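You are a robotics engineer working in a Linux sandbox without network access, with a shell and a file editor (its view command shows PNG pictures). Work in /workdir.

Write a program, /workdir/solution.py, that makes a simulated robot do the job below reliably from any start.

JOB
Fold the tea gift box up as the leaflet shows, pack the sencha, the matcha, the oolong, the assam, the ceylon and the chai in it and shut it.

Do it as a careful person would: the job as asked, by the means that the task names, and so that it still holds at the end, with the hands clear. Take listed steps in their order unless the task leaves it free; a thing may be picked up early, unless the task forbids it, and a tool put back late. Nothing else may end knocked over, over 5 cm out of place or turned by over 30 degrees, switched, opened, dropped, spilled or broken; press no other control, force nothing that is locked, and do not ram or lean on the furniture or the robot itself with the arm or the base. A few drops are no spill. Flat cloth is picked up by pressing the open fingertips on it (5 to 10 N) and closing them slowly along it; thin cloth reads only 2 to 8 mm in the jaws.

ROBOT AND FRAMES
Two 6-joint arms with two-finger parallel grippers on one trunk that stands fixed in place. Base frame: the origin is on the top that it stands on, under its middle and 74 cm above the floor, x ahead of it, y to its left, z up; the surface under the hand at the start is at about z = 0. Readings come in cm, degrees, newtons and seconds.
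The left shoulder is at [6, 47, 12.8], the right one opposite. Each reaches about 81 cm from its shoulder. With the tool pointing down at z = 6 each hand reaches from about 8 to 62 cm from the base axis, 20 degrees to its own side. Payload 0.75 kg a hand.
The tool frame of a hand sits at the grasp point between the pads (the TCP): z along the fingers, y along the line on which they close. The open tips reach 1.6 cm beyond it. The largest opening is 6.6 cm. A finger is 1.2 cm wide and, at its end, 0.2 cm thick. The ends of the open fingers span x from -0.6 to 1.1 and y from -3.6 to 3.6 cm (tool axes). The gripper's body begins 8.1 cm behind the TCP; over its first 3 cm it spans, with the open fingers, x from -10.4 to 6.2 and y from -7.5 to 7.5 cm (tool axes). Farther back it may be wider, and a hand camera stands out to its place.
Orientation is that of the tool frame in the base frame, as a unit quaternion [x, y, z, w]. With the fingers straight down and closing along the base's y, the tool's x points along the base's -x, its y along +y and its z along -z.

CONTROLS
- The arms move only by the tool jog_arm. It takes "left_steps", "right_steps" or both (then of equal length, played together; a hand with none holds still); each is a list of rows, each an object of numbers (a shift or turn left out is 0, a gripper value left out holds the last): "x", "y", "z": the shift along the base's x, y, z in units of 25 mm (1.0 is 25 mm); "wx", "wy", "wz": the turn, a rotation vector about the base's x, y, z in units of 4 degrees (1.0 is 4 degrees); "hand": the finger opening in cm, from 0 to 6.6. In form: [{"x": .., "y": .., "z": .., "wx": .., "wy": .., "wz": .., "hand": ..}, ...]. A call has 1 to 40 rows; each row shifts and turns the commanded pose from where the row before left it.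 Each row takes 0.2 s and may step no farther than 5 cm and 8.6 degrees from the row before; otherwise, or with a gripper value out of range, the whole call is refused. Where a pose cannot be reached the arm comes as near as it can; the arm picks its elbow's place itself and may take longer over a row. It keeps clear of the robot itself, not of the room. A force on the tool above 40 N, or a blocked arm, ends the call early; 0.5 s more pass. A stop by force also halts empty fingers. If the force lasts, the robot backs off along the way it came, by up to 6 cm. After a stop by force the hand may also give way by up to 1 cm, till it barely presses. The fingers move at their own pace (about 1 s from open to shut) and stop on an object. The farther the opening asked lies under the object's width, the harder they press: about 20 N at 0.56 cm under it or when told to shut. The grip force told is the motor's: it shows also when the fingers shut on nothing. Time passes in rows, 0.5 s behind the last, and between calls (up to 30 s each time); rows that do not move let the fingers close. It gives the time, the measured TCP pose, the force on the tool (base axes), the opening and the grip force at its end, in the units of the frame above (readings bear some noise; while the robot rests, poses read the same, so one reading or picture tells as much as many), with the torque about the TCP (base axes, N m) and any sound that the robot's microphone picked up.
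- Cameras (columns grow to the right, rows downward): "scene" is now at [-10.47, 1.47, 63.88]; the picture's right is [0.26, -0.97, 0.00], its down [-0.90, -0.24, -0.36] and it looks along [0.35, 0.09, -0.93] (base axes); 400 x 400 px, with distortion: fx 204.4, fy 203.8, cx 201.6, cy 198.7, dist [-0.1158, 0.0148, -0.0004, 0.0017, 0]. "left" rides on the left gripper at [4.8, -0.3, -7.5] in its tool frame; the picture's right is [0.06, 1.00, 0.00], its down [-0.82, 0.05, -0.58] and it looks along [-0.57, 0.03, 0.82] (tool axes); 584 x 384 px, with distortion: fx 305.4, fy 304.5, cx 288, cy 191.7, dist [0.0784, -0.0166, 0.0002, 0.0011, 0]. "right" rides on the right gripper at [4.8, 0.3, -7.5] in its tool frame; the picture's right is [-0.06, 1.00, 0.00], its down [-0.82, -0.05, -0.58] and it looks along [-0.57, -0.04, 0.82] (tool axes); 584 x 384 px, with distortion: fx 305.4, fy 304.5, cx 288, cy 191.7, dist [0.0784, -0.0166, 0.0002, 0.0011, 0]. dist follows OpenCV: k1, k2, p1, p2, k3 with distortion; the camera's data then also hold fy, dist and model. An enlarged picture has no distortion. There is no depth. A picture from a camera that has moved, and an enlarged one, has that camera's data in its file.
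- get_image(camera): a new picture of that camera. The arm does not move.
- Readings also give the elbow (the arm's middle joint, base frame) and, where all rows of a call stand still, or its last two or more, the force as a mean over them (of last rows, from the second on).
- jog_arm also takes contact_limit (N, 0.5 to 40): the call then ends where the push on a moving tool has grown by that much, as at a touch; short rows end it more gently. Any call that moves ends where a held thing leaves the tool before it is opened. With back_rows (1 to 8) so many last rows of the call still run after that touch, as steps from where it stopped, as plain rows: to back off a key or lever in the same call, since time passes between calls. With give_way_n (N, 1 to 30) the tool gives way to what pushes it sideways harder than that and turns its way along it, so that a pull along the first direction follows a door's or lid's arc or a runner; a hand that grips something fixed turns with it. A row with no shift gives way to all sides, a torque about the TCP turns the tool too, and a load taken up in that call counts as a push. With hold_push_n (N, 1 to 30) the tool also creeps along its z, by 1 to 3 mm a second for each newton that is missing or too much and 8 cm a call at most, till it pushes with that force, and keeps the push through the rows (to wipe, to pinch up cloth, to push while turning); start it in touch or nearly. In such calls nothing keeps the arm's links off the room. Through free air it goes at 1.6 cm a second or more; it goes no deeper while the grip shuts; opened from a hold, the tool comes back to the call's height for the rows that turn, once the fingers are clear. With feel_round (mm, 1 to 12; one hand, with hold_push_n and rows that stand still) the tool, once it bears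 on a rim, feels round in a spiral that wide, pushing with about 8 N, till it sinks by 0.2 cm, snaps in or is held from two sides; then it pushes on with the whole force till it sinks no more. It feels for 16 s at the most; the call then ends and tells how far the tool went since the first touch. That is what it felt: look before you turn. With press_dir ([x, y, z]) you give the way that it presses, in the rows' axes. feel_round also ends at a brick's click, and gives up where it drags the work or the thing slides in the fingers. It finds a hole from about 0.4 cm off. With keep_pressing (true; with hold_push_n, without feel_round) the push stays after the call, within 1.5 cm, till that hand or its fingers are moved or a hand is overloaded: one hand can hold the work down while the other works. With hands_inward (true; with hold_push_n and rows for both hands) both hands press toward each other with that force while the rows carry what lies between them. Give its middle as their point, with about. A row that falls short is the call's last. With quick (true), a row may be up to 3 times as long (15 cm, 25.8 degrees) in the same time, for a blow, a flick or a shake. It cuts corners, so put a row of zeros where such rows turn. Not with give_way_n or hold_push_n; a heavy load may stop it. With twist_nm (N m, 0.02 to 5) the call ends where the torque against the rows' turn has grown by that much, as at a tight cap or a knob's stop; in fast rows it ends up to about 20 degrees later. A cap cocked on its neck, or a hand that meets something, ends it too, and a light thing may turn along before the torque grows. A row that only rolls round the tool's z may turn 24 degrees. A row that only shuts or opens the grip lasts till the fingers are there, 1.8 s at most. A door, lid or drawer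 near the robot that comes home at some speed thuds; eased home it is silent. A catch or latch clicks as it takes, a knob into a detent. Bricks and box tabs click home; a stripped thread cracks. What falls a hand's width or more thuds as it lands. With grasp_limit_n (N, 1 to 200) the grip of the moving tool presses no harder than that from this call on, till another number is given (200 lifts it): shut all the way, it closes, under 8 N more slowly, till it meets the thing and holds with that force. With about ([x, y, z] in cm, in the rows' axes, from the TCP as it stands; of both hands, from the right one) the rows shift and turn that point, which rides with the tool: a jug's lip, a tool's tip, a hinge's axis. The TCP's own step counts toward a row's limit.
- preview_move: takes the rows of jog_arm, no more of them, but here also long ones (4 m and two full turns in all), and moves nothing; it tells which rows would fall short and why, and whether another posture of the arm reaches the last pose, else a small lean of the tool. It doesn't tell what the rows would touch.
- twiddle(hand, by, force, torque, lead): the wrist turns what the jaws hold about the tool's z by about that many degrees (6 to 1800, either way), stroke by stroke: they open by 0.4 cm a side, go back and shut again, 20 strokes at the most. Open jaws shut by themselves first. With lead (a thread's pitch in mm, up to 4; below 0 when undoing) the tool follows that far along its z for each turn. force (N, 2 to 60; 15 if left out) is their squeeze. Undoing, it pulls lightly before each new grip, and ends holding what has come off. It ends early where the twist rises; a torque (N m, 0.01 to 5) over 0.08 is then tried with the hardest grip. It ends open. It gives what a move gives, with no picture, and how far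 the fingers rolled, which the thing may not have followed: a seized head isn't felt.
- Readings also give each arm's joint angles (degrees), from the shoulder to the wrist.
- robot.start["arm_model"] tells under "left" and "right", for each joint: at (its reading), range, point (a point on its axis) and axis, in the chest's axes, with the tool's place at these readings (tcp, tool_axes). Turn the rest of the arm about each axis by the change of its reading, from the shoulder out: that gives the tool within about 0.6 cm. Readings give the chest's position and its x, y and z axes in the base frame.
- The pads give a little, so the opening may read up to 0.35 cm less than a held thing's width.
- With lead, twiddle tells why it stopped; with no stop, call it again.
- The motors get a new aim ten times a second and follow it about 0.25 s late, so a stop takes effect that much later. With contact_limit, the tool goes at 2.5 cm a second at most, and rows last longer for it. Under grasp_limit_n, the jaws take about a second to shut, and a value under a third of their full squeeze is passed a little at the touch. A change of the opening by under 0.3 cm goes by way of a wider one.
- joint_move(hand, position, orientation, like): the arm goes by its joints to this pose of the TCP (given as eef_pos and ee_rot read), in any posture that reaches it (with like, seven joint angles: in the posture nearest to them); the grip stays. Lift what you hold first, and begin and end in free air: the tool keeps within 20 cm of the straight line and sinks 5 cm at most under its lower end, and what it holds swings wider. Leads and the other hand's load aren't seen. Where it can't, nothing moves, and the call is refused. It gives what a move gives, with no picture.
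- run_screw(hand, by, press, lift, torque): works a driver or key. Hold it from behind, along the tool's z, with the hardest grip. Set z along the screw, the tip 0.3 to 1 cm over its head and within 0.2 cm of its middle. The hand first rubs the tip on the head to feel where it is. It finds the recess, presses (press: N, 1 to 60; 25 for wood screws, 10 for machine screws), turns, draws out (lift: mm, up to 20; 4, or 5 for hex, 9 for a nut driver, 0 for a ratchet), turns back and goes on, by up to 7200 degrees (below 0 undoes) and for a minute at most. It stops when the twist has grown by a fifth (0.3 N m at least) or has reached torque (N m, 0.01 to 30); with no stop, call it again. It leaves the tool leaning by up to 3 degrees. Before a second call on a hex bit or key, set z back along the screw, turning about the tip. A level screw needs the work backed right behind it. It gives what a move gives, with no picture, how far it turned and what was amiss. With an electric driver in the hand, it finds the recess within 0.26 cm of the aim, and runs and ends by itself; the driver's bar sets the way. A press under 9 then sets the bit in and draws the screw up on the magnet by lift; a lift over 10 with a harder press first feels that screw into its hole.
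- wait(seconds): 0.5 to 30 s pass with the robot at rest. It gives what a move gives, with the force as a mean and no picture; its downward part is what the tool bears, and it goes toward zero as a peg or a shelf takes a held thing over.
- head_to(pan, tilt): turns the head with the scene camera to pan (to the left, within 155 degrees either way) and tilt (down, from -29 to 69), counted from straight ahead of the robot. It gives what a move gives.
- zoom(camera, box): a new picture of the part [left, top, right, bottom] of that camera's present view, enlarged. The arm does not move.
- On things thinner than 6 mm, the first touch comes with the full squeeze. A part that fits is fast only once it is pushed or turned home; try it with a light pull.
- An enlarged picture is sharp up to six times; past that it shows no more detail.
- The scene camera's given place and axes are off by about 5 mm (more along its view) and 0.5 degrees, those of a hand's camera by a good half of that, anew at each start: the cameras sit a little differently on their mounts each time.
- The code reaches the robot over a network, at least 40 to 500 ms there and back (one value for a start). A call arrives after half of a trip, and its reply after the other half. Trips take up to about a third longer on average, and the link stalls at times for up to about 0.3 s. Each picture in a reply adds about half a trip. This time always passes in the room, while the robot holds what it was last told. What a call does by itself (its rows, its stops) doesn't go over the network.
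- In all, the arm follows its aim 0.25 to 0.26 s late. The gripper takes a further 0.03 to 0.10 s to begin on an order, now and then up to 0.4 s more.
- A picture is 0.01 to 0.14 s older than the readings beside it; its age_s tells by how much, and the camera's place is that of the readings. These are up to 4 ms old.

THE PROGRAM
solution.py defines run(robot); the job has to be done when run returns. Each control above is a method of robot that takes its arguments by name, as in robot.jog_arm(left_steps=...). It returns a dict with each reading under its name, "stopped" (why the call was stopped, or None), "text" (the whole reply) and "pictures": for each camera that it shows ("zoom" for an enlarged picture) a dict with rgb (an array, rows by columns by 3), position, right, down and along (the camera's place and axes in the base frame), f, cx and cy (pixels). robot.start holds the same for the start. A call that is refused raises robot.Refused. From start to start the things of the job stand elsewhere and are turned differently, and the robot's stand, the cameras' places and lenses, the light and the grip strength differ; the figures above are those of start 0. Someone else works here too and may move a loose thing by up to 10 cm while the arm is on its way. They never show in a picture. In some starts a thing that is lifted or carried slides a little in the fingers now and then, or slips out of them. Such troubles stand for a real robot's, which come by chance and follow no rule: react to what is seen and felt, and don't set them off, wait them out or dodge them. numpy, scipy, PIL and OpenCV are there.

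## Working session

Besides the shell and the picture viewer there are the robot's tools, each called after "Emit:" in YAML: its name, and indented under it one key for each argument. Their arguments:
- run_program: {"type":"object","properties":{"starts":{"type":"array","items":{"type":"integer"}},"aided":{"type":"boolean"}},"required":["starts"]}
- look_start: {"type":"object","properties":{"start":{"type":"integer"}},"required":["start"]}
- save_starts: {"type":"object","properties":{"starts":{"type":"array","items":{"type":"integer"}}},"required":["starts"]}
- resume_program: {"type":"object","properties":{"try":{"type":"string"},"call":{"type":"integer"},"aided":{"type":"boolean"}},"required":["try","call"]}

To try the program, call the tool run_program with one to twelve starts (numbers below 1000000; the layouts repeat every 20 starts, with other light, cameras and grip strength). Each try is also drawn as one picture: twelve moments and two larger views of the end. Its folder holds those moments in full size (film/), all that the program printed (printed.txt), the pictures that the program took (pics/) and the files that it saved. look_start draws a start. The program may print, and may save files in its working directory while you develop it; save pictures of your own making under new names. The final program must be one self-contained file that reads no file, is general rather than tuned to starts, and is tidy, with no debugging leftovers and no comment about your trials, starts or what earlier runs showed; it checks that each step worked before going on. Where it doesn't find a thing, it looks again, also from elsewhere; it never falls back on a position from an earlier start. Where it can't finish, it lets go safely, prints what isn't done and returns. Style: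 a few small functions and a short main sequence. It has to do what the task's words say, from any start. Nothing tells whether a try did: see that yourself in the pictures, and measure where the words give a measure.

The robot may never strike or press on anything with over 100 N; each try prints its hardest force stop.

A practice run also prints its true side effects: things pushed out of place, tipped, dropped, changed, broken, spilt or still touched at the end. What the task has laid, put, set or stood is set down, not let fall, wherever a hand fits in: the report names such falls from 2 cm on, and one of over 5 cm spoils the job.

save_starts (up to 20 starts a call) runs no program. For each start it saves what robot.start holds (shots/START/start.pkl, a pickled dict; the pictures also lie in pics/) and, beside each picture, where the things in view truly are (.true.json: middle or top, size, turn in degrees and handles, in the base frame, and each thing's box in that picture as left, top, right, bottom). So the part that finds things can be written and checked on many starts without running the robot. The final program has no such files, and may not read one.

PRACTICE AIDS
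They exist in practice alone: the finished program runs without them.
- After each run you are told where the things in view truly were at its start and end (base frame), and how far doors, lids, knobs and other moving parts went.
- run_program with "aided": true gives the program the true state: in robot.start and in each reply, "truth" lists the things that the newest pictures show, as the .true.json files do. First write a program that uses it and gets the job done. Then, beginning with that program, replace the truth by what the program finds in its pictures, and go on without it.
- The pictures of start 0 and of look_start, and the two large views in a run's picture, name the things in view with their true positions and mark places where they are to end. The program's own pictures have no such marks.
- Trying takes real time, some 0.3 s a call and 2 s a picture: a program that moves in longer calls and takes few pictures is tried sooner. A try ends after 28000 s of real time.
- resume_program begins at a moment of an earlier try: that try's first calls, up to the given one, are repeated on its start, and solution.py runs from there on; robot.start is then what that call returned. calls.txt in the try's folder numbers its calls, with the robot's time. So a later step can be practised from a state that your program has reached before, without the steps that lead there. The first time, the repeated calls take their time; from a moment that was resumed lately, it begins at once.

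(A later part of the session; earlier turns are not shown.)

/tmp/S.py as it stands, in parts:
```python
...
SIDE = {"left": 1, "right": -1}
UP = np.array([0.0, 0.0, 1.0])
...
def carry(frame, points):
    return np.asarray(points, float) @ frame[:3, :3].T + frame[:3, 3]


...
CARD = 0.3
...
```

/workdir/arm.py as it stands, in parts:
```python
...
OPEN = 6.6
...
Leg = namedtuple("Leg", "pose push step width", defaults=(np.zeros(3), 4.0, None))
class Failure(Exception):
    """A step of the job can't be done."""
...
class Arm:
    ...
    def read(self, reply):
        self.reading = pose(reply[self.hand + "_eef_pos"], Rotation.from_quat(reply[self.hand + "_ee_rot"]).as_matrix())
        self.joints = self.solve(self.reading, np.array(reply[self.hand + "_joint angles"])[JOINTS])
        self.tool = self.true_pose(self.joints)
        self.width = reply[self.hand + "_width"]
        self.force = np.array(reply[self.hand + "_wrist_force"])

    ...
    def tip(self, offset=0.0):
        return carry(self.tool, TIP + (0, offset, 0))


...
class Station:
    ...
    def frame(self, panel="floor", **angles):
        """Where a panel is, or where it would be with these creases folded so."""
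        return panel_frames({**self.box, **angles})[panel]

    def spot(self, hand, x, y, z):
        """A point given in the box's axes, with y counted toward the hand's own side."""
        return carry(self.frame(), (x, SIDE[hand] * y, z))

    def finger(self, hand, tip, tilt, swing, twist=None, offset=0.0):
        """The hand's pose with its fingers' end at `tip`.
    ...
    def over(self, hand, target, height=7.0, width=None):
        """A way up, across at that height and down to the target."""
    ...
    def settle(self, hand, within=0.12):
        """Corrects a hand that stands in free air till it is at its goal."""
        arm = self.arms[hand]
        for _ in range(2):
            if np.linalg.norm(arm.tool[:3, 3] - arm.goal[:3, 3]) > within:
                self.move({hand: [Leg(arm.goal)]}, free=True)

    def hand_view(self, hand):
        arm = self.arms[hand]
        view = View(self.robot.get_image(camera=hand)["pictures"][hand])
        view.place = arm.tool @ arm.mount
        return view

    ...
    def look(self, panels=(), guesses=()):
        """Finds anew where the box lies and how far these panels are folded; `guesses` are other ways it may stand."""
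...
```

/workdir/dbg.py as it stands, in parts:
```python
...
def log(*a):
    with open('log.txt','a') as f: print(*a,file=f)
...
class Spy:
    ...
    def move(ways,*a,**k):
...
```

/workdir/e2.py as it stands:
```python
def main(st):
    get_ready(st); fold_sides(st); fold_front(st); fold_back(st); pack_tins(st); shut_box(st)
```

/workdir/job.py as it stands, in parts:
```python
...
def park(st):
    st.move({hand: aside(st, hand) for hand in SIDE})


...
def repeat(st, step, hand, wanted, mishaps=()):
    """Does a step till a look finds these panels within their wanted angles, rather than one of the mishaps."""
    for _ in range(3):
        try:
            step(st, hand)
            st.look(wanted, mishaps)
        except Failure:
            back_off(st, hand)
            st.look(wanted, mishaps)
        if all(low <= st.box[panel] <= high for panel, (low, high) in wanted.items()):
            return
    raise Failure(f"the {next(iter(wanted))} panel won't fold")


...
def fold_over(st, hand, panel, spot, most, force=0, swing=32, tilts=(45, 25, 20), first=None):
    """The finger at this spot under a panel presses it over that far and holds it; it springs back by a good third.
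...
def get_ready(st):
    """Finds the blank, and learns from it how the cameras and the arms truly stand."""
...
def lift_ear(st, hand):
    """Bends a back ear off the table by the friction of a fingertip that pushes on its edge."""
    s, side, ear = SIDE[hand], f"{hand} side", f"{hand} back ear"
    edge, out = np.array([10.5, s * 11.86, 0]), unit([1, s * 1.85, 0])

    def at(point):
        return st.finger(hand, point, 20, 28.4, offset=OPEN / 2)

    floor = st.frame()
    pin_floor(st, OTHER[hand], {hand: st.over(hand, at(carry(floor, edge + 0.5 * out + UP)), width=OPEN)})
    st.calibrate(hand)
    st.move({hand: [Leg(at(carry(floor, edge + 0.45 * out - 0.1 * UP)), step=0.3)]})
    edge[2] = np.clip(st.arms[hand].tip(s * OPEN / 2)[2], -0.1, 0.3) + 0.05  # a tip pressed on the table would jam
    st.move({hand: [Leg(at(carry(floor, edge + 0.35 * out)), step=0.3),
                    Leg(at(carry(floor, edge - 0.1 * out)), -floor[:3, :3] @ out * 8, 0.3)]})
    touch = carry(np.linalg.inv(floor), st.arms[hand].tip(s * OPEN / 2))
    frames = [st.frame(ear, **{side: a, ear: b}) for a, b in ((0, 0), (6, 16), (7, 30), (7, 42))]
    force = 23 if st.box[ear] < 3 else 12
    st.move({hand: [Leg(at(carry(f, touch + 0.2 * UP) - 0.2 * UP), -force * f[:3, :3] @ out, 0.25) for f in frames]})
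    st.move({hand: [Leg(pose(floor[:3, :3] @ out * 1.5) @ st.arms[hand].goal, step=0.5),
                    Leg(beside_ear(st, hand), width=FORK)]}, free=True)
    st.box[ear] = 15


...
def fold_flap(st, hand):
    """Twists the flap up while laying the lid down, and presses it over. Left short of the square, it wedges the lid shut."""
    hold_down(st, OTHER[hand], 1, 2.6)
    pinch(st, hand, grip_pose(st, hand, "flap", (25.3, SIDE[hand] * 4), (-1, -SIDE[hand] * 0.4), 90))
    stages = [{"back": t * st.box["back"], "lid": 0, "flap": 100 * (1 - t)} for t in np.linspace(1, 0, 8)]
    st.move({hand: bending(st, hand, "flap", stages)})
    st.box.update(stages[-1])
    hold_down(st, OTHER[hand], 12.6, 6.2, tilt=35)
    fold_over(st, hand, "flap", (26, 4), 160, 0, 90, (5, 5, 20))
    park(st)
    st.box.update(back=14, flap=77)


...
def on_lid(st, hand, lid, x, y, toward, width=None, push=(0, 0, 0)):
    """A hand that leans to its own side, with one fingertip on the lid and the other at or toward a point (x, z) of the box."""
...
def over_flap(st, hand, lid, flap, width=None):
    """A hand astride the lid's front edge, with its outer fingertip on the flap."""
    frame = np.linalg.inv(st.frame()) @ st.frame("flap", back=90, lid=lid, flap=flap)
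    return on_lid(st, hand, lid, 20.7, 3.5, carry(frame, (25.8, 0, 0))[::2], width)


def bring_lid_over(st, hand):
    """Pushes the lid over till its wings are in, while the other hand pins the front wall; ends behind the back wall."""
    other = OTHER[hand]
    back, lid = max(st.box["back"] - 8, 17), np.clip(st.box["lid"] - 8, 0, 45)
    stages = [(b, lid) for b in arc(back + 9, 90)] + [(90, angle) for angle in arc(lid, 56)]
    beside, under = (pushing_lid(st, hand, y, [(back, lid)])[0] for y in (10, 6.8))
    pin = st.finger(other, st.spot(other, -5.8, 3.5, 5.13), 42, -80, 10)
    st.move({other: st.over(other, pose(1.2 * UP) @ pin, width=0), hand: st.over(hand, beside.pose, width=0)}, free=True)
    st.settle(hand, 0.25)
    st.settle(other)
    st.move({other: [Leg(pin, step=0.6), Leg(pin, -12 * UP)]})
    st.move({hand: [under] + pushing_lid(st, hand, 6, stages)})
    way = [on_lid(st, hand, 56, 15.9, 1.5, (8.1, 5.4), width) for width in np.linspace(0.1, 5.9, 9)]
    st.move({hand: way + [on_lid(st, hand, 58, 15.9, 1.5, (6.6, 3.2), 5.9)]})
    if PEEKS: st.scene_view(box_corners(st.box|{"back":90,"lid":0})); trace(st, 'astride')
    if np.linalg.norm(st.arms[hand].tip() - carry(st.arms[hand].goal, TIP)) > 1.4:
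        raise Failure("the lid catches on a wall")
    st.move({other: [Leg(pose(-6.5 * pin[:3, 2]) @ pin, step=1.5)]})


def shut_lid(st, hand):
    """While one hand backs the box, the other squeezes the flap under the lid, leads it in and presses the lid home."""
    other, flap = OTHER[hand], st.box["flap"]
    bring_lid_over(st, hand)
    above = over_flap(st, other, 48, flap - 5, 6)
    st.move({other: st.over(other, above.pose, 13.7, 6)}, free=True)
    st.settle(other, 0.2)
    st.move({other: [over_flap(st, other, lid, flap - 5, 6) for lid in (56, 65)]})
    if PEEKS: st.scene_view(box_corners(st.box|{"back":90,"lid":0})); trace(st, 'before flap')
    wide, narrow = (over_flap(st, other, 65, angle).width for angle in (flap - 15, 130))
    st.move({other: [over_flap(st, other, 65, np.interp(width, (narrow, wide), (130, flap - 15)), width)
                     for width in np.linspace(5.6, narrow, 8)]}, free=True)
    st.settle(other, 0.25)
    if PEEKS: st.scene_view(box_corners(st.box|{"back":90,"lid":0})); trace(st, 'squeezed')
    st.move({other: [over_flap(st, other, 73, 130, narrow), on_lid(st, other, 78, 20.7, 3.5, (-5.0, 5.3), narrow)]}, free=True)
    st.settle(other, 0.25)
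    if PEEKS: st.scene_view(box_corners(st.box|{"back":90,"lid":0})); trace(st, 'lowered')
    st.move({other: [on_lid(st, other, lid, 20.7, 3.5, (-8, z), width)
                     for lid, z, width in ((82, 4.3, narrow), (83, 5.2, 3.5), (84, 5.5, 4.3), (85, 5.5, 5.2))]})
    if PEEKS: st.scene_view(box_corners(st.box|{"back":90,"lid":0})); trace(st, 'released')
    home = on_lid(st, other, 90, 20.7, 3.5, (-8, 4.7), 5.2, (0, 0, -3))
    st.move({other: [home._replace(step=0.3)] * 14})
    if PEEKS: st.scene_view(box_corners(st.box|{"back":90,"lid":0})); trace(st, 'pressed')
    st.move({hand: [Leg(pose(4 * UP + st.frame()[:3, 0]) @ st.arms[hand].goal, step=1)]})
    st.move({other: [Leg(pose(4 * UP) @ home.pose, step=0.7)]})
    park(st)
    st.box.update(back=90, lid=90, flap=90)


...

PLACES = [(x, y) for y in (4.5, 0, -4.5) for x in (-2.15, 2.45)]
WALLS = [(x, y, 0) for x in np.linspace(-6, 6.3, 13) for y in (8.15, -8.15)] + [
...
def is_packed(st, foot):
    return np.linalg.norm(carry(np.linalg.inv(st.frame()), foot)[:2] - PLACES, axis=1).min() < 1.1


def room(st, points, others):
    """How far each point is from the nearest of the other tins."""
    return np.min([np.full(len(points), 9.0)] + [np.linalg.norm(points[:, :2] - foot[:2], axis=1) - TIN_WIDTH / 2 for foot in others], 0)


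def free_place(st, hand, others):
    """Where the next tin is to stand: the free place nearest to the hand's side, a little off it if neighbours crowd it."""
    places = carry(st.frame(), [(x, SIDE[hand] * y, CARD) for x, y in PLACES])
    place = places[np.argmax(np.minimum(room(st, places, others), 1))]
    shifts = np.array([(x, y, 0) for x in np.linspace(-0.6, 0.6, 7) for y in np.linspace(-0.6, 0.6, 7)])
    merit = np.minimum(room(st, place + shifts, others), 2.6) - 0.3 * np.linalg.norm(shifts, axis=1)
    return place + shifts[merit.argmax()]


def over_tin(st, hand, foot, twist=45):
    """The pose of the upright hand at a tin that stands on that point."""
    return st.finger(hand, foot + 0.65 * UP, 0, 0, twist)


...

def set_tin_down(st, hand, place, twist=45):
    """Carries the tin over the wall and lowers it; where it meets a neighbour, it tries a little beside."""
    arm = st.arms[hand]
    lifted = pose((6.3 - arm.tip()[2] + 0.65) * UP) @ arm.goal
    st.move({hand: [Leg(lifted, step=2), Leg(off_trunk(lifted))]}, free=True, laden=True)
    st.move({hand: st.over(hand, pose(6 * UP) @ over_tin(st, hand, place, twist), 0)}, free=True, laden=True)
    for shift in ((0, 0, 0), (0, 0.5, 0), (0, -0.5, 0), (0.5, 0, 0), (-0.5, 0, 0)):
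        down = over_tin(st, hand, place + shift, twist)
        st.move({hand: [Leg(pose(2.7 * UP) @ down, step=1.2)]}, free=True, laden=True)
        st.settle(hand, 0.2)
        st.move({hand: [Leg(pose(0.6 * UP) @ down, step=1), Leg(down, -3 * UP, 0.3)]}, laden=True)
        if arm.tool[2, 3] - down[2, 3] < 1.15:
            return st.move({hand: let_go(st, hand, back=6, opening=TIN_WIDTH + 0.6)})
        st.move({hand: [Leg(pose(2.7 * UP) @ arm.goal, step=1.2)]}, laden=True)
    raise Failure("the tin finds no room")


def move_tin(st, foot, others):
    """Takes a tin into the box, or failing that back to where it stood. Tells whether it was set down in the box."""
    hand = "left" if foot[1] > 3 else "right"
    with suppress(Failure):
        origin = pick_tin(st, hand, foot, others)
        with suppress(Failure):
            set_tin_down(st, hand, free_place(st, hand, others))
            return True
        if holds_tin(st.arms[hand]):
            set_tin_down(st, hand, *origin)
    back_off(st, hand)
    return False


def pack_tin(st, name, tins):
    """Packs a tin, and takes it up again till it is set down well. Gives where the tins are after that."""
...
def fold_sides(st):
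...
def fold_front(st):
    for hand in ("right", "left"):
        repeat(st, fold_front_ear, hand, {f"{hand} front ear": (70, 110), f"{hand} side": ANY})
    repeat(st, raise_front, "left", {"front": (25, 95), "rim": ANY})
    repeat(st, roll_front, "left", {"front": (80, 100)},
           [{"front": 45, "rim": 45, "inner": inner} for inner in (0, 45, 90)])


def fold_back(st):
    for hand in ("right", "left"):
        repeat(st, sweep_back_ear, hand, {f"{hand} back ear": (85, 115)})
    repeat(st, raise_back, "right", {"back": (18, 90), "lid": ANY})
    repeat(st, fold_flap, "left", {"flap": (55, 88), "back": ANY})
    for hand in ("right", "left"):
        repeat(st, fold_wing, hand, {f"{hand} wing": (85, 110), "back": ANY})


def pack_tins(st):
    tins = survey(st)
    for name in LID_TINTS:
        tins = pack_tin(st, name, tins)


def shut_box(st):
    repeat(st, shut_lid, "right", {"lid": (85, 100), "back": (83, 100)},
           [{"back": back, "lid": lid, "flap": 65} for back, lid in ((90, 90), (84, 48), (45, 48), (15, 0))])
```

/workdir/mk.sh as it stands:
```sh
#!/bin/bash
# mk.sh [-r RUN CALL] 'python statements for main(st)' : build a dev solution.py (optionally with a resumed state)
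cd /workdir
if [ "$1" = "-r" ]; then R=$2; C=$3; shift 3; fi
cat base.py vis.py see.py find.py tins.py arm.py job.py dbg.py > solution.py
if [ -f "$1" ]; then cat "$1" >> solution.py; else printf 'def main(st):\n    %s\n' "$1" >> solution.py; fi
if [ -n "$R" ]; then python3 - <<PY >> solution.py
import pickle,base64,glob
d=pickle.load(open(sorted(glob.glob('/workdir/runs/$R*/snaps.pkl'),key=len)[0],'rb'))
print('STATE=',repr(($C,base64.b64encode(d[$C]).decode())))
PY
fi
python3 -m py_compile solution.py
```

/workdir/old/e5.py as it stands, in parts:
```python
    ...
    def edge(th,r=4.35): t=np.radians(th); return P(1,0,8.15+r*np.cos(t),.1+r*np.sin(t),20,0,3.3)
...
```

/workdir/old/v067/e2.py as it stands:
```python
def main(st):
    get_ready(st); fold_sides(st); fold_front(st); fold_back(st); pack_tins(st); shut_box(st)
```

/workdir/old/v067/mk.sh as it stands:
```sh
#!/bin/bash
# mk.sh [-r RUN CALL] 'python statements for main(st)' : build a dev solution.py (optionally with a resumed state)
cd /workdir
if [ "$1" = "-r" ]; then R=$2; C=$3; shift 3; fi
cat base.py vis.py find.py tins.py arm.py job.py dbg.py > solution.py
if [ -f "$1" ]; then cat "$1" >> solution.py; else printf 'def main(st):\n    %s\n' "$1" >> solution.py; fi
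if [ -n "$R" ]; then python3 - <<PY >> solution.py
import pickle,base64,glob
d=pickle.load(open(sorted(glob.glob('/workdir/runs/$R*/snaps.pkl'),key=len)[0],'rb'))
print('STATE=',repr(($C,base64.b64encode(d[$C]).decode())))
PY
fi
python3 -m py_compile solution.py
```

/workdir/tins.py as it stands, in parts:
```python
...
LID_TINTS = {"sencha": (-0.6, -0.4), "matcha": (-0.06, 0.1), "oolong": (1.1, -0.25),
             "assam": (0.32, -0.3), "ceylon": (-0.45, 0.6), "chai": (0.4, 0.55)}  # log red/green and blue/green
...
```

```bash
cd /workdir; for r in 061 063; do for d in runs/${r}_start*; do echo "## $d"; awk '/^==/{on=($2=="lift_ear")} on' $d/log.txt | grep -v ' cal ' | grep -v '^==' | grep -v ' r [0-9]' | sed -E 's/ [0-9]+s / /; s/\| off.*//' | awk 'NR<=12' | grep -v "w3.2" | cut -c1-90; done; done 2>/dev/null | head -150
```

```text
## runs/061_start1
#14  l 8.9,9.1,1.2 e -0.0,0.0,0.1 F 0,13,2 | 
#15  l 5.2,7.3,4.1 e -2.6,-1.5,-0.3 F 2,-3,-4 | 
#17 look (372, 394)  
#18  l 9.2,9.6,2.1 e -0.1,0.1,-0.0 F 1,-1,3 | 
#20  l 9.1,9.0,1.2 e 0.1,-0.0,0.1 F -2,16,6 | 
#21  l 8.0,8.3,4.6 e 0.1,-0.3,0.2 F 13,10,5 | x=16.5 y=8.8 yaw=4 LBE=35 LS=14
#23 look (371, 393)  
#27  l 1.3,7.2,4.1 e 0.6,0.2,-0.1 F -1,8,-2 w3.3 | x=15.3 y=8.3 yaw=12 LS=93 LBE=14
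## runs/061_start10
#14  l 9.0,9.1,1.2 e 0.0,0.0,0.1 F -1,13,8 | 
#15  l 7.8,8.5,4.2 e 0.0,-0.2,-0.1 F 14,8,5 | y=7.8 yaw=1 LBE=32 LS=11
#17 look (366, 395)  
#24 look (275, 330)  
## runs/061_start12
#15  l 9.3,9.3,1.2 e 0.3,0.3,0.0 F -4,18,17 | 
#16  l 7.7,8.7,4.3 e -0.3,-0.3,-0.2 F 13,8,5 | x=16.6 yaw=-6 LBE=36 LS=8
#18 look (373, 403)  
#22  l 1.1,7.6,3.9 e 0.4,0.5,-0.3 F -1,6,-2 w3.3 | x=15.6 y=7.9 yaw=0 LS=83 LBE=15
#23 held l 1.1,7.6,3.9 e 0.4,0.5,-0.3 F -1,6,-2 w3.3 | 
#25 look (306, 361)  
## runs/061_start14
#15  l 9.1,9.0,1.2 e 0.1,-0.0,0.1 F -4,15,7 | 
#16  l 7.8,8.4,4.5 e -0.0,-0.2,0.1 F 14,8,6 | yaw=0 LBE=36 LS=11
#18 look (387, 423)  
#22  l 2.6,7.5,4.1 e 1.9,0.5,-0.0 F 7,7,-0 w3.4 | x=15.4 y=9.1 yaw=9 LBE=35 LS=84
#23 held l 2.6,7.5,4.1 e 1.9,0.5,-0.0 F 7,7,-0 w3.4 | 
#25 look (286, 348)  
## runs/061_start16
#15  l 9.1,9.0,1.2 e 0.1,-0.0,0.0 F -3,12,7 | 
#16  l 4.6,6.5,3.8 e -3.3,-2.1,-0.5 F 3,-4,-2 | x=16.9 y=9.0 LBE=6
#18 look (382, 412)  
#22  l 1.3,7.4,3.9 e 0.5,0.4,-0.3 F -2,8,-2 w3.3 | x=16.0 y=8.7 yaw=2 LS=86 LBE=11
#23 held l 1.3,7.4,3.9 e 0.5,0.4,-0.3 F -2,8,-2 w3.3 | 
#25 look (302, 359)  
## runs/061_start18
#15  l 9.0,9.0,1.2 e 0.0,-0.0,0.0 F -2,12,5 | 
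#16  l 4.5,6.7,3.7 e -3.3,-1.9,-0.6 F 3,-4,-3 | x=16.3 LBE=7
#18 look (370, 403)  
#22  l 1.2,7.5,4.0 e 0.4,0.4,-0.2 F -0,6,-2 w3.3 | x=16.0 y=8.3 yaw=-4 LS=84 LBE=10
#23 held l 1.2,7.5,4.0 e 0.4,0.4,-0.2 F -0,6,-2 w3.3 | 
#25 look (333, 374)  
## runs/061_start3
#15  l 8.9,9.2,1.2 e -0.1,0.2,0.0 F -3,9,3 | 
#16  l 7.4,8.6,4.1 e -0.4,-0.2,-0.2 F 14,8,6 | x=16.4 y=10.2 yaw=-7 LBE=34 LS=8
#18 look (392, 418)  
#22  l 1.3,7.3,4.1 e 0.5,0.3,-0.1 F -1,5,-3 w3.3 | x=15.3 y=9.9 yaw=0 LS=89 LBE=14
#23 held l 1.3,7.3,4.1 e 0.5,0.3,-0.1 F -1,5,-3 w3.3 | 
#25 look (310, 378)  
## runs/061_start4
#15  l 9.2,9.6,1.1 e 0.2,0.5,-0.0 F 5,11,13 | 
#16  l 7.2,8.9,4.2 e -0.8,-0.4,-0.2 F 13,8,4 | x=16.7 y=12.4 yaw=-8 LBE=37 LS=7
#18 look (401, 408)  
#22  l 2.4,7.7,4.2 e 1.7,0.7,0.0 F 8,5,-5 w3.3 | x=15.2 y=11.8 yaw=2 LBE=36 LS=78
#23 held l 2.4,7.7,4.2 e 1.7,0.7,0.0 F 8,5,-5 w3.3 | 
#25 look (328, 377)  
## runs/061_start5
#15  l 9.0,9.1,1.2 e 0.0,0.0,0.0 F -2,15,8 | 
#16  l 7.8,8.4,4.4 e 0.0,-0.3,0.1 F 14,8,7 | y=7.3 LBE=35 LS=11
#18 look (366, 403)  
#25 look (272, 340)  
## runs/061_start6
#15  l 9.1,9.4,1.2 e 0.1,0.4,0.0 F -3,16,14 | 
#16  l 5.0,7.2,4.2 e -2.9,-1.8,-0.2 F 1,-4,1 | x=16.5 y=10.3 yaw=-3 LBE=11
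#18 look (381, 404)  
#25 look (311, 360)  
## runs/061_start7
#14  l 9.0,9.1,1.2 e 0.0,0.0,0.1 F -0,16,6 | 
#15  l 8.0,8.6,4.4 e 0.2,-0.2,0.0 F 11,11,3 | LBE=34 LS=11
#17 look (371, 401)  
#20  l 6.1,10.8,1.3 e 1.1,0.1,0.1 F 10,-1,-0 w3.3 | LBE=30 LS=4
#21  l 1.0,7.3,4.1 e 0.3,0.2,-0.1 F -0,7,0 w3.3 | x=15.4 y=5.1 yaw=14 LS=90 LBE=14
#22 held l 1.0,7.3,4.1 e 0.3,0.2,-0.1 F -0,7,0 w3.3 | 
#24 look (264, 324)  
## runs/061_start8
#14  l 9.0,9.0,1.2 e 0.1,0.0,0.1 F -0,15,7 | 
#15  l 8.1,8.5,4.4 e 0.2,-0.2,-0.0 F 11,11,5 | LBE=33 LS=12
#17 look (372, 397)  
#21  l 1.4,7.3,4.1 e 0.7,0.3,-0.1 F 0,8,-0 w3.3 | x=16.2 y=5.2 yaw=10 LS=92 LBE=13
#22 held l 1.4,7.3,4.1 e 0.7,0.3,-0.1 F 0,8,-0 w3.3 | 
#24 look (270, 332)  
## runs/063_start0
#15  l 9.0,9.0,1.2 e 0.1,-0.0,0.1 F -1,12,4 | 
#16  l 7.8,8.4,4.5 e -0.1,-0.3,0.1 F 13,10,6 | x=16.4 y=12.1 yaw=-1 LBE=36 LS=11
#18 look (392, 407)  
#21  l 5.7,11.0,1.3 e 0.7,0.3,0.1 F 10,0,-2 w3.3 | LBE=32 LS=4
#22  l 2.4,7.6,4.2 e 1.6,0.5,-0.0 F 6,7,-1 w3.4 | x=14.9 y=11.5 yaw=8 LBE=34 LS=84
#23 held l 2.4,7.6,4.2 e 1.6,0.5,-0.0 F 6,7,-1 w3.4 | 
#25 look (305, 351)  
## runs/063_start1
#15  l 8.9,9.1,1.2 e -0.0,0.0,0.0 F -1,14,7 | 
#16  l 7.8,8.3,4.4 e -0.0,-0.4,0.1 F 13,8,5 | x=16.5 y=8.8 LBE=34 LS=12
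#18 look (374, 398)  
#22  l 1.2,7.2,4.1 e 0.4,0.2,-0.0 F -1,7,-1 w3.3 | x=15.9 y=8.5 yaw=7 LS=88 LBE=14
#23 held l 1.2,7.2,4.1 e 0.4,0.2,-0.0 F -1,7,-1 w3.3 | 
#25 look (277, 334)  
## runs/063_start11
#15  l 9.0,9.1,1.2 e -0.0,0.0,0.0 F -2,12,5 | 
#16  l 7.7,8.6,4.1 e -0.2,-0.1,-0.2 F 15,9,7 | x=17.2 yaw=-7 LBE=34 LS=9
#18 look (366, 391)  
#22  l 1.4,7.4,3.8 e 0.6,0.3,-0.4 F -0,5,-1 w3.3 | x=16.4 y=3.4 yaw=-3 LS=86 LBE=13
#23 held l 1.4,7.4,3.8 e 0.6,0.3,-0.4 F -0,5,-1 w3.3 | 
#25 look (283, 332)  
## runs/063_start13
#14  l 9.1,9.1,1.2 e 0.1,0.0,0.1 F -3,16,4 | 
#15  l 3.9,6.3,3.9 e -4.0,-2.4,-0.5 F 3,-3,-1 | x=16.3 yaw=-6 LBE=8
#17 look (356, 396)  
#21  l 1.2,7.5,3.9 e 0.4,0.4,-0.3 F -2,7,-1 w3.3 | LS=84 LBE=10
#22 held l 1.2,7.5,3.9 e 0.4,0.4,-0.3 F -2,7,-1 w3.3 | 
#24 look (302, 366)  
## runs/063_start14
#15  l 9.0,9.1,1.2 e 0.1,0.0,0.1 F -2,13,8 | 
#16  l 7.8,8.4,4.5 e -0.0,-0.2,0.1 F 15,7,7 | yaw=0 LBE=35 LS=12
#18 look (387, 422)  
#21  l 5.9,11.0,1.3 e 0.9,0.3,0.1 F 9,-1,-3 w3.3 | LBE=30 LS=4
#22  l 2.5,7.6,4.2 e 1.7,0.6,-0.0 F 5,8,-1 w3.4 | x=15.4 y=9.1 yaw=9 LBE=33 LS=82
#23 held l 2.5,7.6,4.2 e 1.7,0.6,-0.0 F 5,8,-1 w3.4 | 
#25 look (284, 349)  
## runs/063_start15
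  STOP stopped in row 6 (left hand): the force on the tool passed its limit at 40 N (the r
#15  l 9.1,9.3,1.3 e 0.0,0.0,0.0 F -1,-3,1 | 
!! lift_ear left: a move was stopped
  STOP stopped in row 6 (left hand): the force on the tool passed its limit at 40 N (the r
#24  l 9.1,9.0,1.3 e 0.0,0.0,0.0 F 2,-2,3 | 
!! lift_ear left: a move was stopped
  STOP stopped in row 6 (left hand): the force on the tool passed its limit at 40 N (the r
#33  l 9.3,9.2,1.3 e 0.0,0.0,0.0 F -2,-0,0 | 
!! lift_ear left: a move was stopped
  STOP stopped in row 6 (left hand): the force on the tool passed its limit at 40 N (the r
#48  l 9.1,9.2,1.3 e 0.0,0.0,0.0 F 0,1,1 | 
!! lift_ear left: a move was stopped
## runs/063_start17
#14  l 9.0,9.1,1.2 e 0.0,0.0,0.1 F -3,18,8 | 
#15  l 7.9,8.6,4.3 e 0.1,-0.2,-0.0 F 11,11,4 | LBE=34 LS=10
#17 look (372, 393)  
#21  l 1.1,7.3,4.0 e 0.4,0.3,-0.2 F 1,8,0 w3.3 | x=16.0 y=2.5 yaw=12 LS=90 LBE=14
#22 held l 1.1,7.3,4.0 e 0.4,0.3,-0.2 F 1,8,0 w3.3 | 
#24 look (261, 317)  
## runs/063_start19
#15  l 9.1,9.0,1.3 e 0.1,-0.0,0.2 F -4,15,10 | 
#16  l 7.8,8.4,4.7 e -0.0,-0.3,0.2 F 14,7,7 | y=11.8 LBE=38 LS=10
#18 look (401, 411)  
#22  l 2.3,7.5,4.2 e 1.5,0.4,-0.0 F 5,8,-1 w3.3 | x=15.5 y=11.2 yaw=9 LBE=16 LS=88
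#23 held l 2.3,7.5,4.2 e 1.5,0.4,-0.0 F 5,8,-1 w3.3 | 
#25 look (292, 344)  
## runs/063_start2
#15  l 9.0,9.1,1.2 e 0.0,0.0,0.0 F -2,14,13 | 
#16  l 4.3,6.9,3.9 e -3.5,-1.8,-0.5 F 2,-4,-2 | x=16.5 y=5.1 LBE=8
#18 look (364, 391)  
#22  l 1.3,7.5,3.8 e 0.6,0.4,-0.4 F -2,8,-2 w3.3 | yaw=0 LS=85 LBE=10
```

```bash
cd /workdir; mkdir -p old/v068; cp *.py old/v068/; python3 - <<'E'
s=open('job.py').read()
def rep(a,b):
    global s
    assert s.count(a)==1,(s.count(a),a)
    s=s.replace(a,b)
rep('''    edge[2] = np.clip(st.arms[hand].tip(s * OPEN / 2)[2], -0.1, 0.3) + 0.05  # a tip pressed on the table would jam
    st.move({hand: [Leg(at(carry(floor, edge + 0.35 * out)), step=0.3),
''','''    edge[2] = np.clip(st.arms[hand].tip(s * OPEN / 2)[2] - 0.07, -0.1, 0.3)  # just on the table: pressed on it, it jams
    st.move({hand: [*(Leg(at(carry(floor, edge + 0.45 * out + z * UP)), step=0.3) for z in (0.6, 0.05)),
''')
rep('''fold_over(st, hand, "flap", (26, 4), 160, 0, 90, (5, 5, 20))''','''fold_over(st, hand, "flap", (26, 4), 148, 0, 90, (5, 5, 20))''')
rep('st.box.update(back=14, flap=77)','st.box.update(back=14, flap=68)')
rep('"flap": (55, 88)','"flap": (50, 95)')
rep('> 1.4:\n        raise Failure("the lid catches','> 2.0:\n        raise Failure("the lid catches')
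rep('''                     for width in np.linspace(5.6, narrow, 8)]}, free=True)
    st.settle(other, 0.25)
''','''                     for width in np.linspace(5.6, narrow, 8)]}, free=True)
    st.box.update(back=85.5, lid=70, flap=105)
    st.look()
    st.move({other: [over_flap(st, other, 65, 130, narrow)]}, free=True)
    st.settle(other, 0.2)
''')
rep('home = on_lid(st, other, 90,','home = on_lid(st, other, 91.5,')
rep('PLACES = [(x, y) for y in (4.5, 0, -4.5) for x in (-2.15, 2.45)]','PLACES = [(x, y) for y in (4.35, 0, -4.35) for x in (-2.05, 2.4)]')
rep('''    return np.linalg.norm(carry(np.linalg.inv(st.frame()), foot)[:2] - PLACES, axis=1).min() < 1.1
''','''    """Whether a tin stands in the box, clear of where the lid's wings and flap come down."""
    x, y, _ = carry(np.linalg.inv(st.frame()), foot)
    return -3.2 < x < 3.7 and abs(y) < 5.05
''')
rep('''    """Where the next tin is to stand: the free place nearest to the hand's side, a little off it if neighbours crowd it."""
    places = carry(st.frame(), [(x, SIDE[hand] * y, CARD) for x, y in PLACES])
    place = places[np.argmax(np.minimum(room(st, places, others), 1))]
    shifts = np.array([(x, y, 0) for x in np.linspace(-0.6, 0.6, 7) for y in np.linspace(-0.6, 0.6, 7)])
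    merit = np.minimum(room(st, place + shifts, others), 2.6) - 0.3 * np.linalg.norm(shifts, axis=1)
    return place + shifts[merit.argmax()]
''','''    """Where the next tin is to stand, and the hand's twist that keeps its fingers off the loose back ears.

    It is the free place nearest to the hand's side, or a little off that if neighbours crowd it."""
    places = np.array([(x, SIDE[hand] * y, CARD) for x, y in PLACES])
    place = places[np.argmax(np.minimum(room(carry(st.frame(), places), others), 1))]
    shifts = np.array([(x, y, 0) for x in np.linspace(-0.6, 0.6, 7) for y in np.linspace(-0.6, 0.6, 7)])
    spots = carry(st.frame(), np.clip(place + shifts, (-2.3, -4.5, 0), (2.7, 4.5, 1)))
    merit = np.minimum(room(spots, others), 2.5) - 0.3 * np.linalg.norm(shifts, axis=1)
    return spots[merit.argmax()], 135 if place[0] > 0 and SIDE[hand] * place[1] > 0 else 45
''')
s=s.replace('room(st, ','room(')
rep('set_tin_down(st, hand, free_place(st, hand, others))','set_tin_down(st, hand, *free_place(st, hand, others))')
rep('def set_tin_down(st, hand, place, twist=45):','def set_tin_down(st, hand, place, twist):')
rep('def over_tin(st, hand, foot, twist=45):','def over_tin(st, hand, foot, twist):')
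rep('''    for name in LID_TINTS:
        tins = pack_tin(st, name, tins)
''','''    for _ in range(3):
        for name in LID_TINTS:
            if name not in tins or not is_packed(st, tins[name]):
                tins = pack_tin(st, name, tins)
''')
open('job.py','w').write(s)
E
grep -n "def room" -A4 job.py; ./mk.sh e2.py; python3 fake.py 15 4 2>&1 | cut -c1-200 | grep -E "tin|shut|lid|##|DONE|FAIL|Error" | head -50
```

```text
512:def room(points, others):
513-    """How far each point is from the nearest of the other tins."""
514-    return np.min([np.full(len(points), 9.0)] + [np.linalg.norm(points[:, :2] - foot[:2], axis=1) - TIN_WIDTH / 2 for foot in others], 0)
515-
516-
--
534:def roomy_grip(st, hand, foot, others):
535-    """The twist and the opening that keep the fingers best clear of the tin's neighbours and of the walls."""
536-    def merit(choice):
537-        twist, opening = choice
538-        fingers = carry(over_tin(st, hand, foot, twist), [(x, s * (opening / 2 + 0.6), 0) for x in (-0.5, 1.1) for s in (1, -1)])
  set_tin_down:1317 right jump -25.0;
  bring_lid_over:1177<shut_lid:1193 left jump -25.6;
  pick_tin:1305 right pole 3.2;
  set_tin_down:1317 right jump -23.5;
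  bring_lid_over:1177<shut_lid:1193 left jump -25.6; right leaflet 1.2;
  bring_lid_over:1180<shut_lid:1193 right leaflet 1.2;
  bring_lid_over:1181<shut_lid:1193 right leaflet 1.3;
```

```bash
cd /workdir; cat vis.py; cat vw.py | head -60
```

```text
# ---------------------------------------------------------------- the box

CARD = 0.3


def mirrored(half):
    """The whole outline of a panel from its left half."""
    return half + [(x, -y) for x, y in half[::-1]]


def box_panels():
    """name: (parent, point on the crease, its axis, outline in the flat blank).

    Box axes: x toward the lid, y to the left. The outline's closing edge is the crease."""
    fore, aft = (0, 1, 0), (0, -1, 0)
    panels = {
        "floor": (None, (0, 0), fore, mirrored([(-6.65, 8.15), (6.65, 8.15)])),
        "front": ("floor", (-6.65, 0), fore, mirrored([(-6.65, 8.15), (-11.15, 8.15)])),
        "rim": ("front", (-11.15, 0), fore, mirrored([(-11.15, 7.75), (-11.8, 7.75)])),
        "inner": ("rim", (-11.8, 0), fore, mirrored(
            [(-11.8, 7.75), (-15.95, 7.45), (-15.95, 6.15), (-16.25, 5.95), (-16.25, 2.8), (-15.95, 2.6)])),
        "back": ("floor", (6.65, 0), aft, mirrored([(6.65, 8.07), (11.15, 8.07)])),
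        "lid": ("back", (11.15, 0), aft, mirrored([(11.15, 7.7), (23.4, 7.7)])),
        "flap": ("lid", (23.4, 0), aft, mirrored([(23.4, 7.1), (27.0, 6.0)])),
    }
    pairs = {
        "side": ("floor", (0, 8.15), None, [(-6.3, 8.15), (-6.3, 12.5), (6.3, 12.5), (6.3, 8.15)]),
        "front ear": ("side", (-6.3, 0), fore,
                      [(-6.3, 8.35), (-12.05, 8.35), (-12.05, 11.3), (-10.1, 12.35), (-6.3, 12.35)]),
        "back ear": ("side", (6.3, 0), aft, [(6.3, 8.35), (11.45, 8.35), (11.45, 11.35), (9.6, 12.35), (6.3, 12.35)]),
        "wing": ("lid", (0, 7.7), None, [(11.65, 7.7), (11.9, 8.45), (12.4, 9.2), (13.3, 10.0), (14.45, 10.7),
                                         (15.75, 11.3), (21.25, 11.3), (22.6, 7.7)]),
    }
    for hand, s in SIDE.items():
        for name, (parent, (x, y), axis, outline) in pairs.items():
            parent = f"{hand} side" if parent == "side" else parent
            panels[f"{hand} {name}"] = (parent, (x, s * y), axis or (s, 0, 0), [(u, s * v) for u, v in outline])
    return panels


PANELS = box_panels()
NAMES = list(PANELS)
SLOTS = [[(-6.13, s * 2.6), (-6.13, s * 6.2), (-5.68, s * 6.2), (-5.68, s * 2.6)] for s in (1, -1)]


def panel_frames(state):
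    """Where each panel is: 4x4 maps from the flat blank to the table."""
    frames = {}
    for name, (parent, point, axis, _) in PANELS.items():
        if parent is None:
            frames[name] = pose([state["x"], state["y"], 0], turn(UP, state["yaw"]))
        else:
            frames[name] = frames[parent] @ turn_about([*point, CARD / 2], axis, state[name])
    return frames


def inside(outline, xy):
    """Which of the points lie in the polygon."""
    a = np.array(outline, float)
    b = np.roll(a, -1, 0)
    x, y = np.transpose(xy)[:2, :, None]
    cross = a[:, 0] + (y - a[:, 1]) * (b[:, 0] - a[:, 0]) / (b[:, 1] - a[:, 1] + 1e-12)
    return (((a[:, 1] > y) != (b[:, 1] > y)) & (x < cross)).sum(1) % 2 == 1


def on_card(xy):
    """Which of the points lie on the flat blank."""
    return np.any([inside(PANELS[n][3], xy) for n in NAMES], 0) & ~np.any([inside(slot, xy) for slot in SLOTS], 0)


def cut_edges(gap=0.35):
    """Points along the cut edges of the blank: their panel, place and outward direction."""
    found = []
    rings = [(name, PANELS[name][3]) for name in NAMES] + [("floor", slot) for slot in SLOTS]
    for name, ring in rings:
        for a, b in zip(np.array(ring), np.roll(ring, -1, 0)):
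            count = max(1, int(np.linalg.norm(b - a) / gap))
            found += [(NAMES.index(name), a + (b - a) * (k + 0.5) / count, s * unit([b[1] - a[1], a[0] - b[0]]))
                      for k in range(count) for s in (1, -1)]
    panel, point, out = map(np.array, zip(*found))
    keep = on_card(point - 0.05 * out) & ~on_card(point + 0.05 * out)
    return panel[keep], point[keep], out[keep]


EDGE_PANEL, EDGE_POINT, EDGE_OUT = cut_edges()

# ---------------------------------------------------------------- seeing


class View:
    """A picture with its camera; `place` maps the camera's axes to the table."""

    def __init__(self, picture, shift=np.eye(4)):
        self.rgb = picture["rgb"]
        axes = Rotation.from_matrix(np.column_stack([picture[k] for k in ("right", "down", "along")])).as_matrix()
        self.place = shift @ pose(picture["position"], axes)
        self.lens = np.array([[picture["f"], 0, picture["cx"]], [0, picture.get("fy", picture["f"]), picture["cy"]],
                              [0, 0, 1]], float)
        self.dist = np.array(picture.get("dist", np.zeros(5)), float)
        grey = cv2.GaussianBlur(self.rgb.astype(np.float32) @ np.float32([0.2, 0.35, 0.45]), (0, 0), 0.7)
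        self.light = grey / np.percentile(grey, 95)
        red, green, blue = cv2.split(np.log(cv2.GaussianBlur(self.rgb.astype(np.float32), (0, 0), 0.7) + 6))
        self.tones = 0.3 * green + 1.6 * (blue - red)  # mostly the hue, which shadows hardly change
        dark = cv2.morphologyEx((self.light < 0.2).astype(np.uint8), cv2.MORPH_OPEN, np.ones((9, 9), np.uint8))
        self.clear = cv2.erode(1 - dark, np.ones((7, 7), np.uint8), borderValue=0).astype(np.float32)

    def pixels(self, points, place=None):
        p = carry(np.linalg.inv(self.place if place is None else place), points)
        xy = np.clip(p[..., :2] / np.maximum(p[..., 2:], 0.1), -1.6, 1.6)
        x, y, r2 = xy[..., 0], xy[..., 1], (xy ** 2).sum(-1)
        k1, k2, p1, p2, k3 = self.dist
        scale = 1 + r2 * (k1 + r2 * (k2 + r2 * k3))
        bent = np.stack([x * scale + 2 * p1 * x * y + p2 * (r2 + 2 * x * x),
                         y * scale + p1 * (r2 + 2 * y * y) + 2 * p2 * x * y], -1)
        return bent * np.diag(self.lens)[:2] + self.lens[:2, 2]

    def on_plane(self, pixels, height):
        xy = cv2.undistortPoints(np.array(pixels, float).reshape(-1, 1, 2), self.lens, self.dist)[:, 0]
        rays = np.column_stack([xy, np.ones(len(xy))]) @ self.place[:3, :3].T
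        return self.place[:3, 3] + rays * (height - self.place[2, 3]) / rays[:, 2:]


def sample(image, pixels):
    return map_coordinates(image, [pixels[..., 1], pixels[..., 0]], order=1, cval=0.0)


def visible_edges(state, eye):
    """The cut edges that the box doesn't hide from the eye: their numbers, and which face shows."""
    frames = panel_frames(state)
    stack = np.array([frames[n] for n in NAMES])
    eyes = np.array([carry(np.linalg.inv(f), eye) for f in stack])
    level = np.where(eyes[EDGE_PANEL, 2] > CARD / 2, CARD, 0.0)
    flat = np.column_stack([EDGE_POINT, level])
    points = np.einsum("nij,nj->ni", stack[EDGE_PANEL, :3, :3], flat) + stack[EDGE_PANEL, :3, 3]
    seen = np.abs(eyes[EDGE_PANEL, 2] - level) > 0.08 * np.linalg.norm(points - eye, axis=1)
    seen &= (EDGE_PANEL != NAMES.index("flap")) | (EDGE_POINT[:, 0] < 25.5) | (points[:, 2] > 2)  # under the leaflet
    for k, name in enumerate(NAMES):
        local = carry(np.linalg.inv(stack[k]), points)
        for face in (0, CARD):
            share = (face - local[:, 2]) / (eyes[k, 2] - local[:, 2] + 1e-9)
            hit = local + share[:, None] * (eyes[k] - local)
            seen &= ~((share > 0.004) & (share < 1) & (EDGE_PANEL != k) & inside(PANELS[name][3], hit))
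    return np.flatnonzero(seen), level[seen]


def edge_pixels(view, state, place, which, level):
    """Where these edge points show in the view, and the outward direction there."""
    frames = panel_frames(state)
    stack = np.array([frames[n] for n in NAMES])[EDGE_PANEL[which]]
    along = EDGE_OUT[which] @ [[0, 1], [-1, 0]]
    flat = np.stack([np.column_stack([EDGE_POINT[which] + 0.1 * d, level]) for d in (0, along, EDGE_OUT[which])])
    at, on, out = view.pixels(np.einsum("nij,knj->kni", stack[:, :3, :3], flat) + stack[:, :3, 3], place)
    normal = (on - at) @ [[0, 1], [-1, 0]]
    normal /= np.linalg.norm(normal, axis=1, keepdims=True) + 1e-9
    return at, normal * np.sign(((out - at) * normal).sum(1, keepdims=True))


def edge_strength(view, at, normal, reach):
    """How sharply the picture turns darker outward, pixel by pixel along each normal."""
    steps = np.arange(-reach - 1, reach + 2)
    path = at[:, None] + steps[None, :, None] * normal[:, None]
    light, clear = sample(view.light, path), sample(view.clear, path)
    drop = (light[:, :-2] - light[:, 2:]) / (light[:, :-2] + light[:, 2:] + 0.25)
    return drop * (clear[:, 1:-1] > 0.99), clear[:, reach + 1] > 0.99


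def fit_box(view, state, loose, spread=None, pivot=None):
    """Lays the box's cut edges on the picture.

    `loose` tells how far each named value of the state may be off, `spread` (6x6) how far the camera may be
    shifted and turned (cm, degrees) about `pivot`. Gives the state, the camera's correction, the share of the
    edges that were found, and the values' covariance."""
    keys = list(loose)
    pivot = view.place[:3, 3] if pivot is None else pivot
    root = block_diag(np.linalg.cholesky(np.eye(6) * 1e-8 if spread is None else spread), *loose.values())

    def unpack(z):
        v = root @ z
        return {**state, **{k: state[k] + d for k, d in zip(keys, v[6:])}}, nudge(v[:6], pivot)

    def linearised(z):
        now, shift = unpack(z)
        edges = visible_edges(now, (shift @ view.place)[:3, 3])
        at, normal = edge_pixels(view, now, shift @ view.place, *edges)
        half = np.array(view.light.shape[::-1]) / 2
        near = (np.abs(at - half) < half + 60).all(1)
        slopes = []
        for step in np.eye(len(z)) * 0.01:
            now, shift = unpack(z + step)
            slopes.append(((edge_pixels(view, now, shift @ view.place, *edges)[0] - at) * normal).sum(1) / 0.01)
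        return at[near], normal[near], np.array(slopes).T[near]

    def search(z, scale):
        at, normal, slopes = linearised(z)
        reach = int(np.clip(2.5 * scale * np.percentile(np.linalg.norm(slopes, axis=1), 80), 4, 60))
        drop = np.clip(edge_strength(view, at, normal, reach)[0], 0, 0.12)
        drop = gaussian_filter1d(maximum_filter1d(drop, 1 + 2 * (reach // 12), axis=1), 0.7 + reach / 20, axis=1)
        tries = np.random.default_rng(0).normal(size=(4000, len(z))) * scale
        offsets = np.clip(np.rint(tries @ slopes.T).astype(int), -reach, reach) + reach
        score = drop[np.arange(len(at)), offsets].sum(1) - 0.05 * ((z + tries) ** 2).sum(1)
        return z + tries[np.argsort(-score)[:4]]

    def polish(z):
        for reach in (12, 8, 5, 3, 3):
            at, normal, slopes = linearised(z)
            drop, clear = edge_strength(view, at, normal, reach)
            steps = np.arange(-reach, reach + 1)
            best = np.clip((np.minimum(drop, 0.1 + 0.2 * drop) * (1 - 0.4 * np.abs(steps) / reach)).argmax(1), 1, 2 * reach - 1)
            a, b, c = (drop[np.arange(len(at)), best + k] for k in (-1, 0, 1))
            off = steps[best] + np.clip((a - c) / (2 * (a - 2 * b + c) - 1e-9), -1, 1)
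            move = np.zeros(len(z))
            for _ in range(6):
                weight = (b > 0.025) / (1 + ((off - slopes @ move) / max(0.8, reach / 4)) ** 2) ** 2 / 4
                info = slopes.T @ (slopes * weight[:, None]) + np.eye(len(z))
                move = np.linalg.solve(info, slopes.T @ (weight * off) - z)
            z = z + move
        found = (b > 0.025) & (np.abs(off - slopes @ move) < 1.2)
        return found.sum() - 0.3 * (clear & ~found).sum() - z @ z / 2, z, found.sum(), clear.sum(), info

    zero = np.zeros(len(root))
    starts = [zero] + [search(z, 0.3)[0] for z in search(zero, 1.0)]
    _, z, found, shown, info = max(map(polish, starts), key=lambda result: result[0])
    return (*unpack(z), (int(found), int(shown)), root @ np.linalg.inv(info) @ root.T)
"""helpers for saved views"""
import sys,pickle,glob,numpy as np,cv2,re
sys.path.insert(0,'/workdir')
def views(pat):
    out=[]
    for d in sorted(glob.glob(f'/workdir/runs/{pat}')):
        try: V=pickle.load(open(d+'/views.pkl','rb'))
        except FileNotFoundError: continue
        steps=[(int(l.split('#')[-1]),' '.join(l.split()[1:-1])) for l in open(d+'/log.txt') if l.startswith('==')]
        for v in V:
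            v['run']=d.split('/')[-1]; v['step']=([s for n,s in steps if n<v['n']] or ['ready'])[-1]; out.append(v)
    return out
def mkview(S,v):
    P=v['place']; return S.View(dict(rgb=v['rgb'],position=P[:3,3],right=P[:3,0],down=P[:3,1],along=P[:3,2],f=v['lens'][0,0],fy=v['lens'][1,1],cx=v['lens'][0,2],cy=v['lens'][1,2],dist=v['dist']))
def sheet(ims,cols,H,name='/tmp/m0.png',labels=None):
    ims=[cv2.resize(i,(H,H) if abs(i.shape[0]-i.shape[1])<60 else (int(H*i.shape[1]/i.shape[0]),H),interpolation=cv2.INTER_AREA).copy() for i in ims]
    for i,l in zip(ims,labels or []): cv2.putText(i,l,(3,12),0,.42,(255,255,0),1)
    rows=[np.hstack(ims[i:i+cols]) for i in range(0,len(ims),cols)]; W=max(r.shape[1] for r in rows)
    cv2.imwrite(name,np.vstack([np.pad(r,((0,0),(0,W-r.shape[1]),(0,0))) for r in rows])[:,:,::-1])
def bright(rgb): return (255*np.clip(rgb/np.percentile(rgb,99),0,1)**.8).astype(np.uint8)
```

```bash
cd /workdir; cat > e2.py <<'E'
def side_peek(st):
    log('== side_peek #%d'%st.robot.n)
    st.move({"left": st.over("left", st.finger("left", st.spot("left", 0, 14.5, 4), 30, 0, 90), 8, OPEN)}, free=True)
    st.hand_view("left"); park(st)
_sl=shut_lid
def shut_lid(st,hand):
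    if getattr(st,'tried',0): side_peek(st)
    st.tried=1; _sl(st,hand)
def main(st):
    get_ready(st); fold_sides(st); fold_front(st); fold_back(st); pack_tins(st); shut_box(st); side_peek(st)
E
./mk.sh e2.py; python3 fake.py 15 2>&1 | cut -c1-200 | tail -8
```

```text
  pinch:820<fold_flap:1129 left limit 7.9; left leaflet 1.2;
  fold_over:862<fold_flap:1134 hands 1.9;
  fold_over:862<fold_wing:1148 hands 1.6;
  fold_over:862<fold_wing:1148 hands 1.6;
  set_tin_down:1317 right jump -25.0;
  park:752<survey:1231 right jump -25.9;
  bring_lid_over:1177<shut_lid:1193 left jump -25.6;
time 621 []
```

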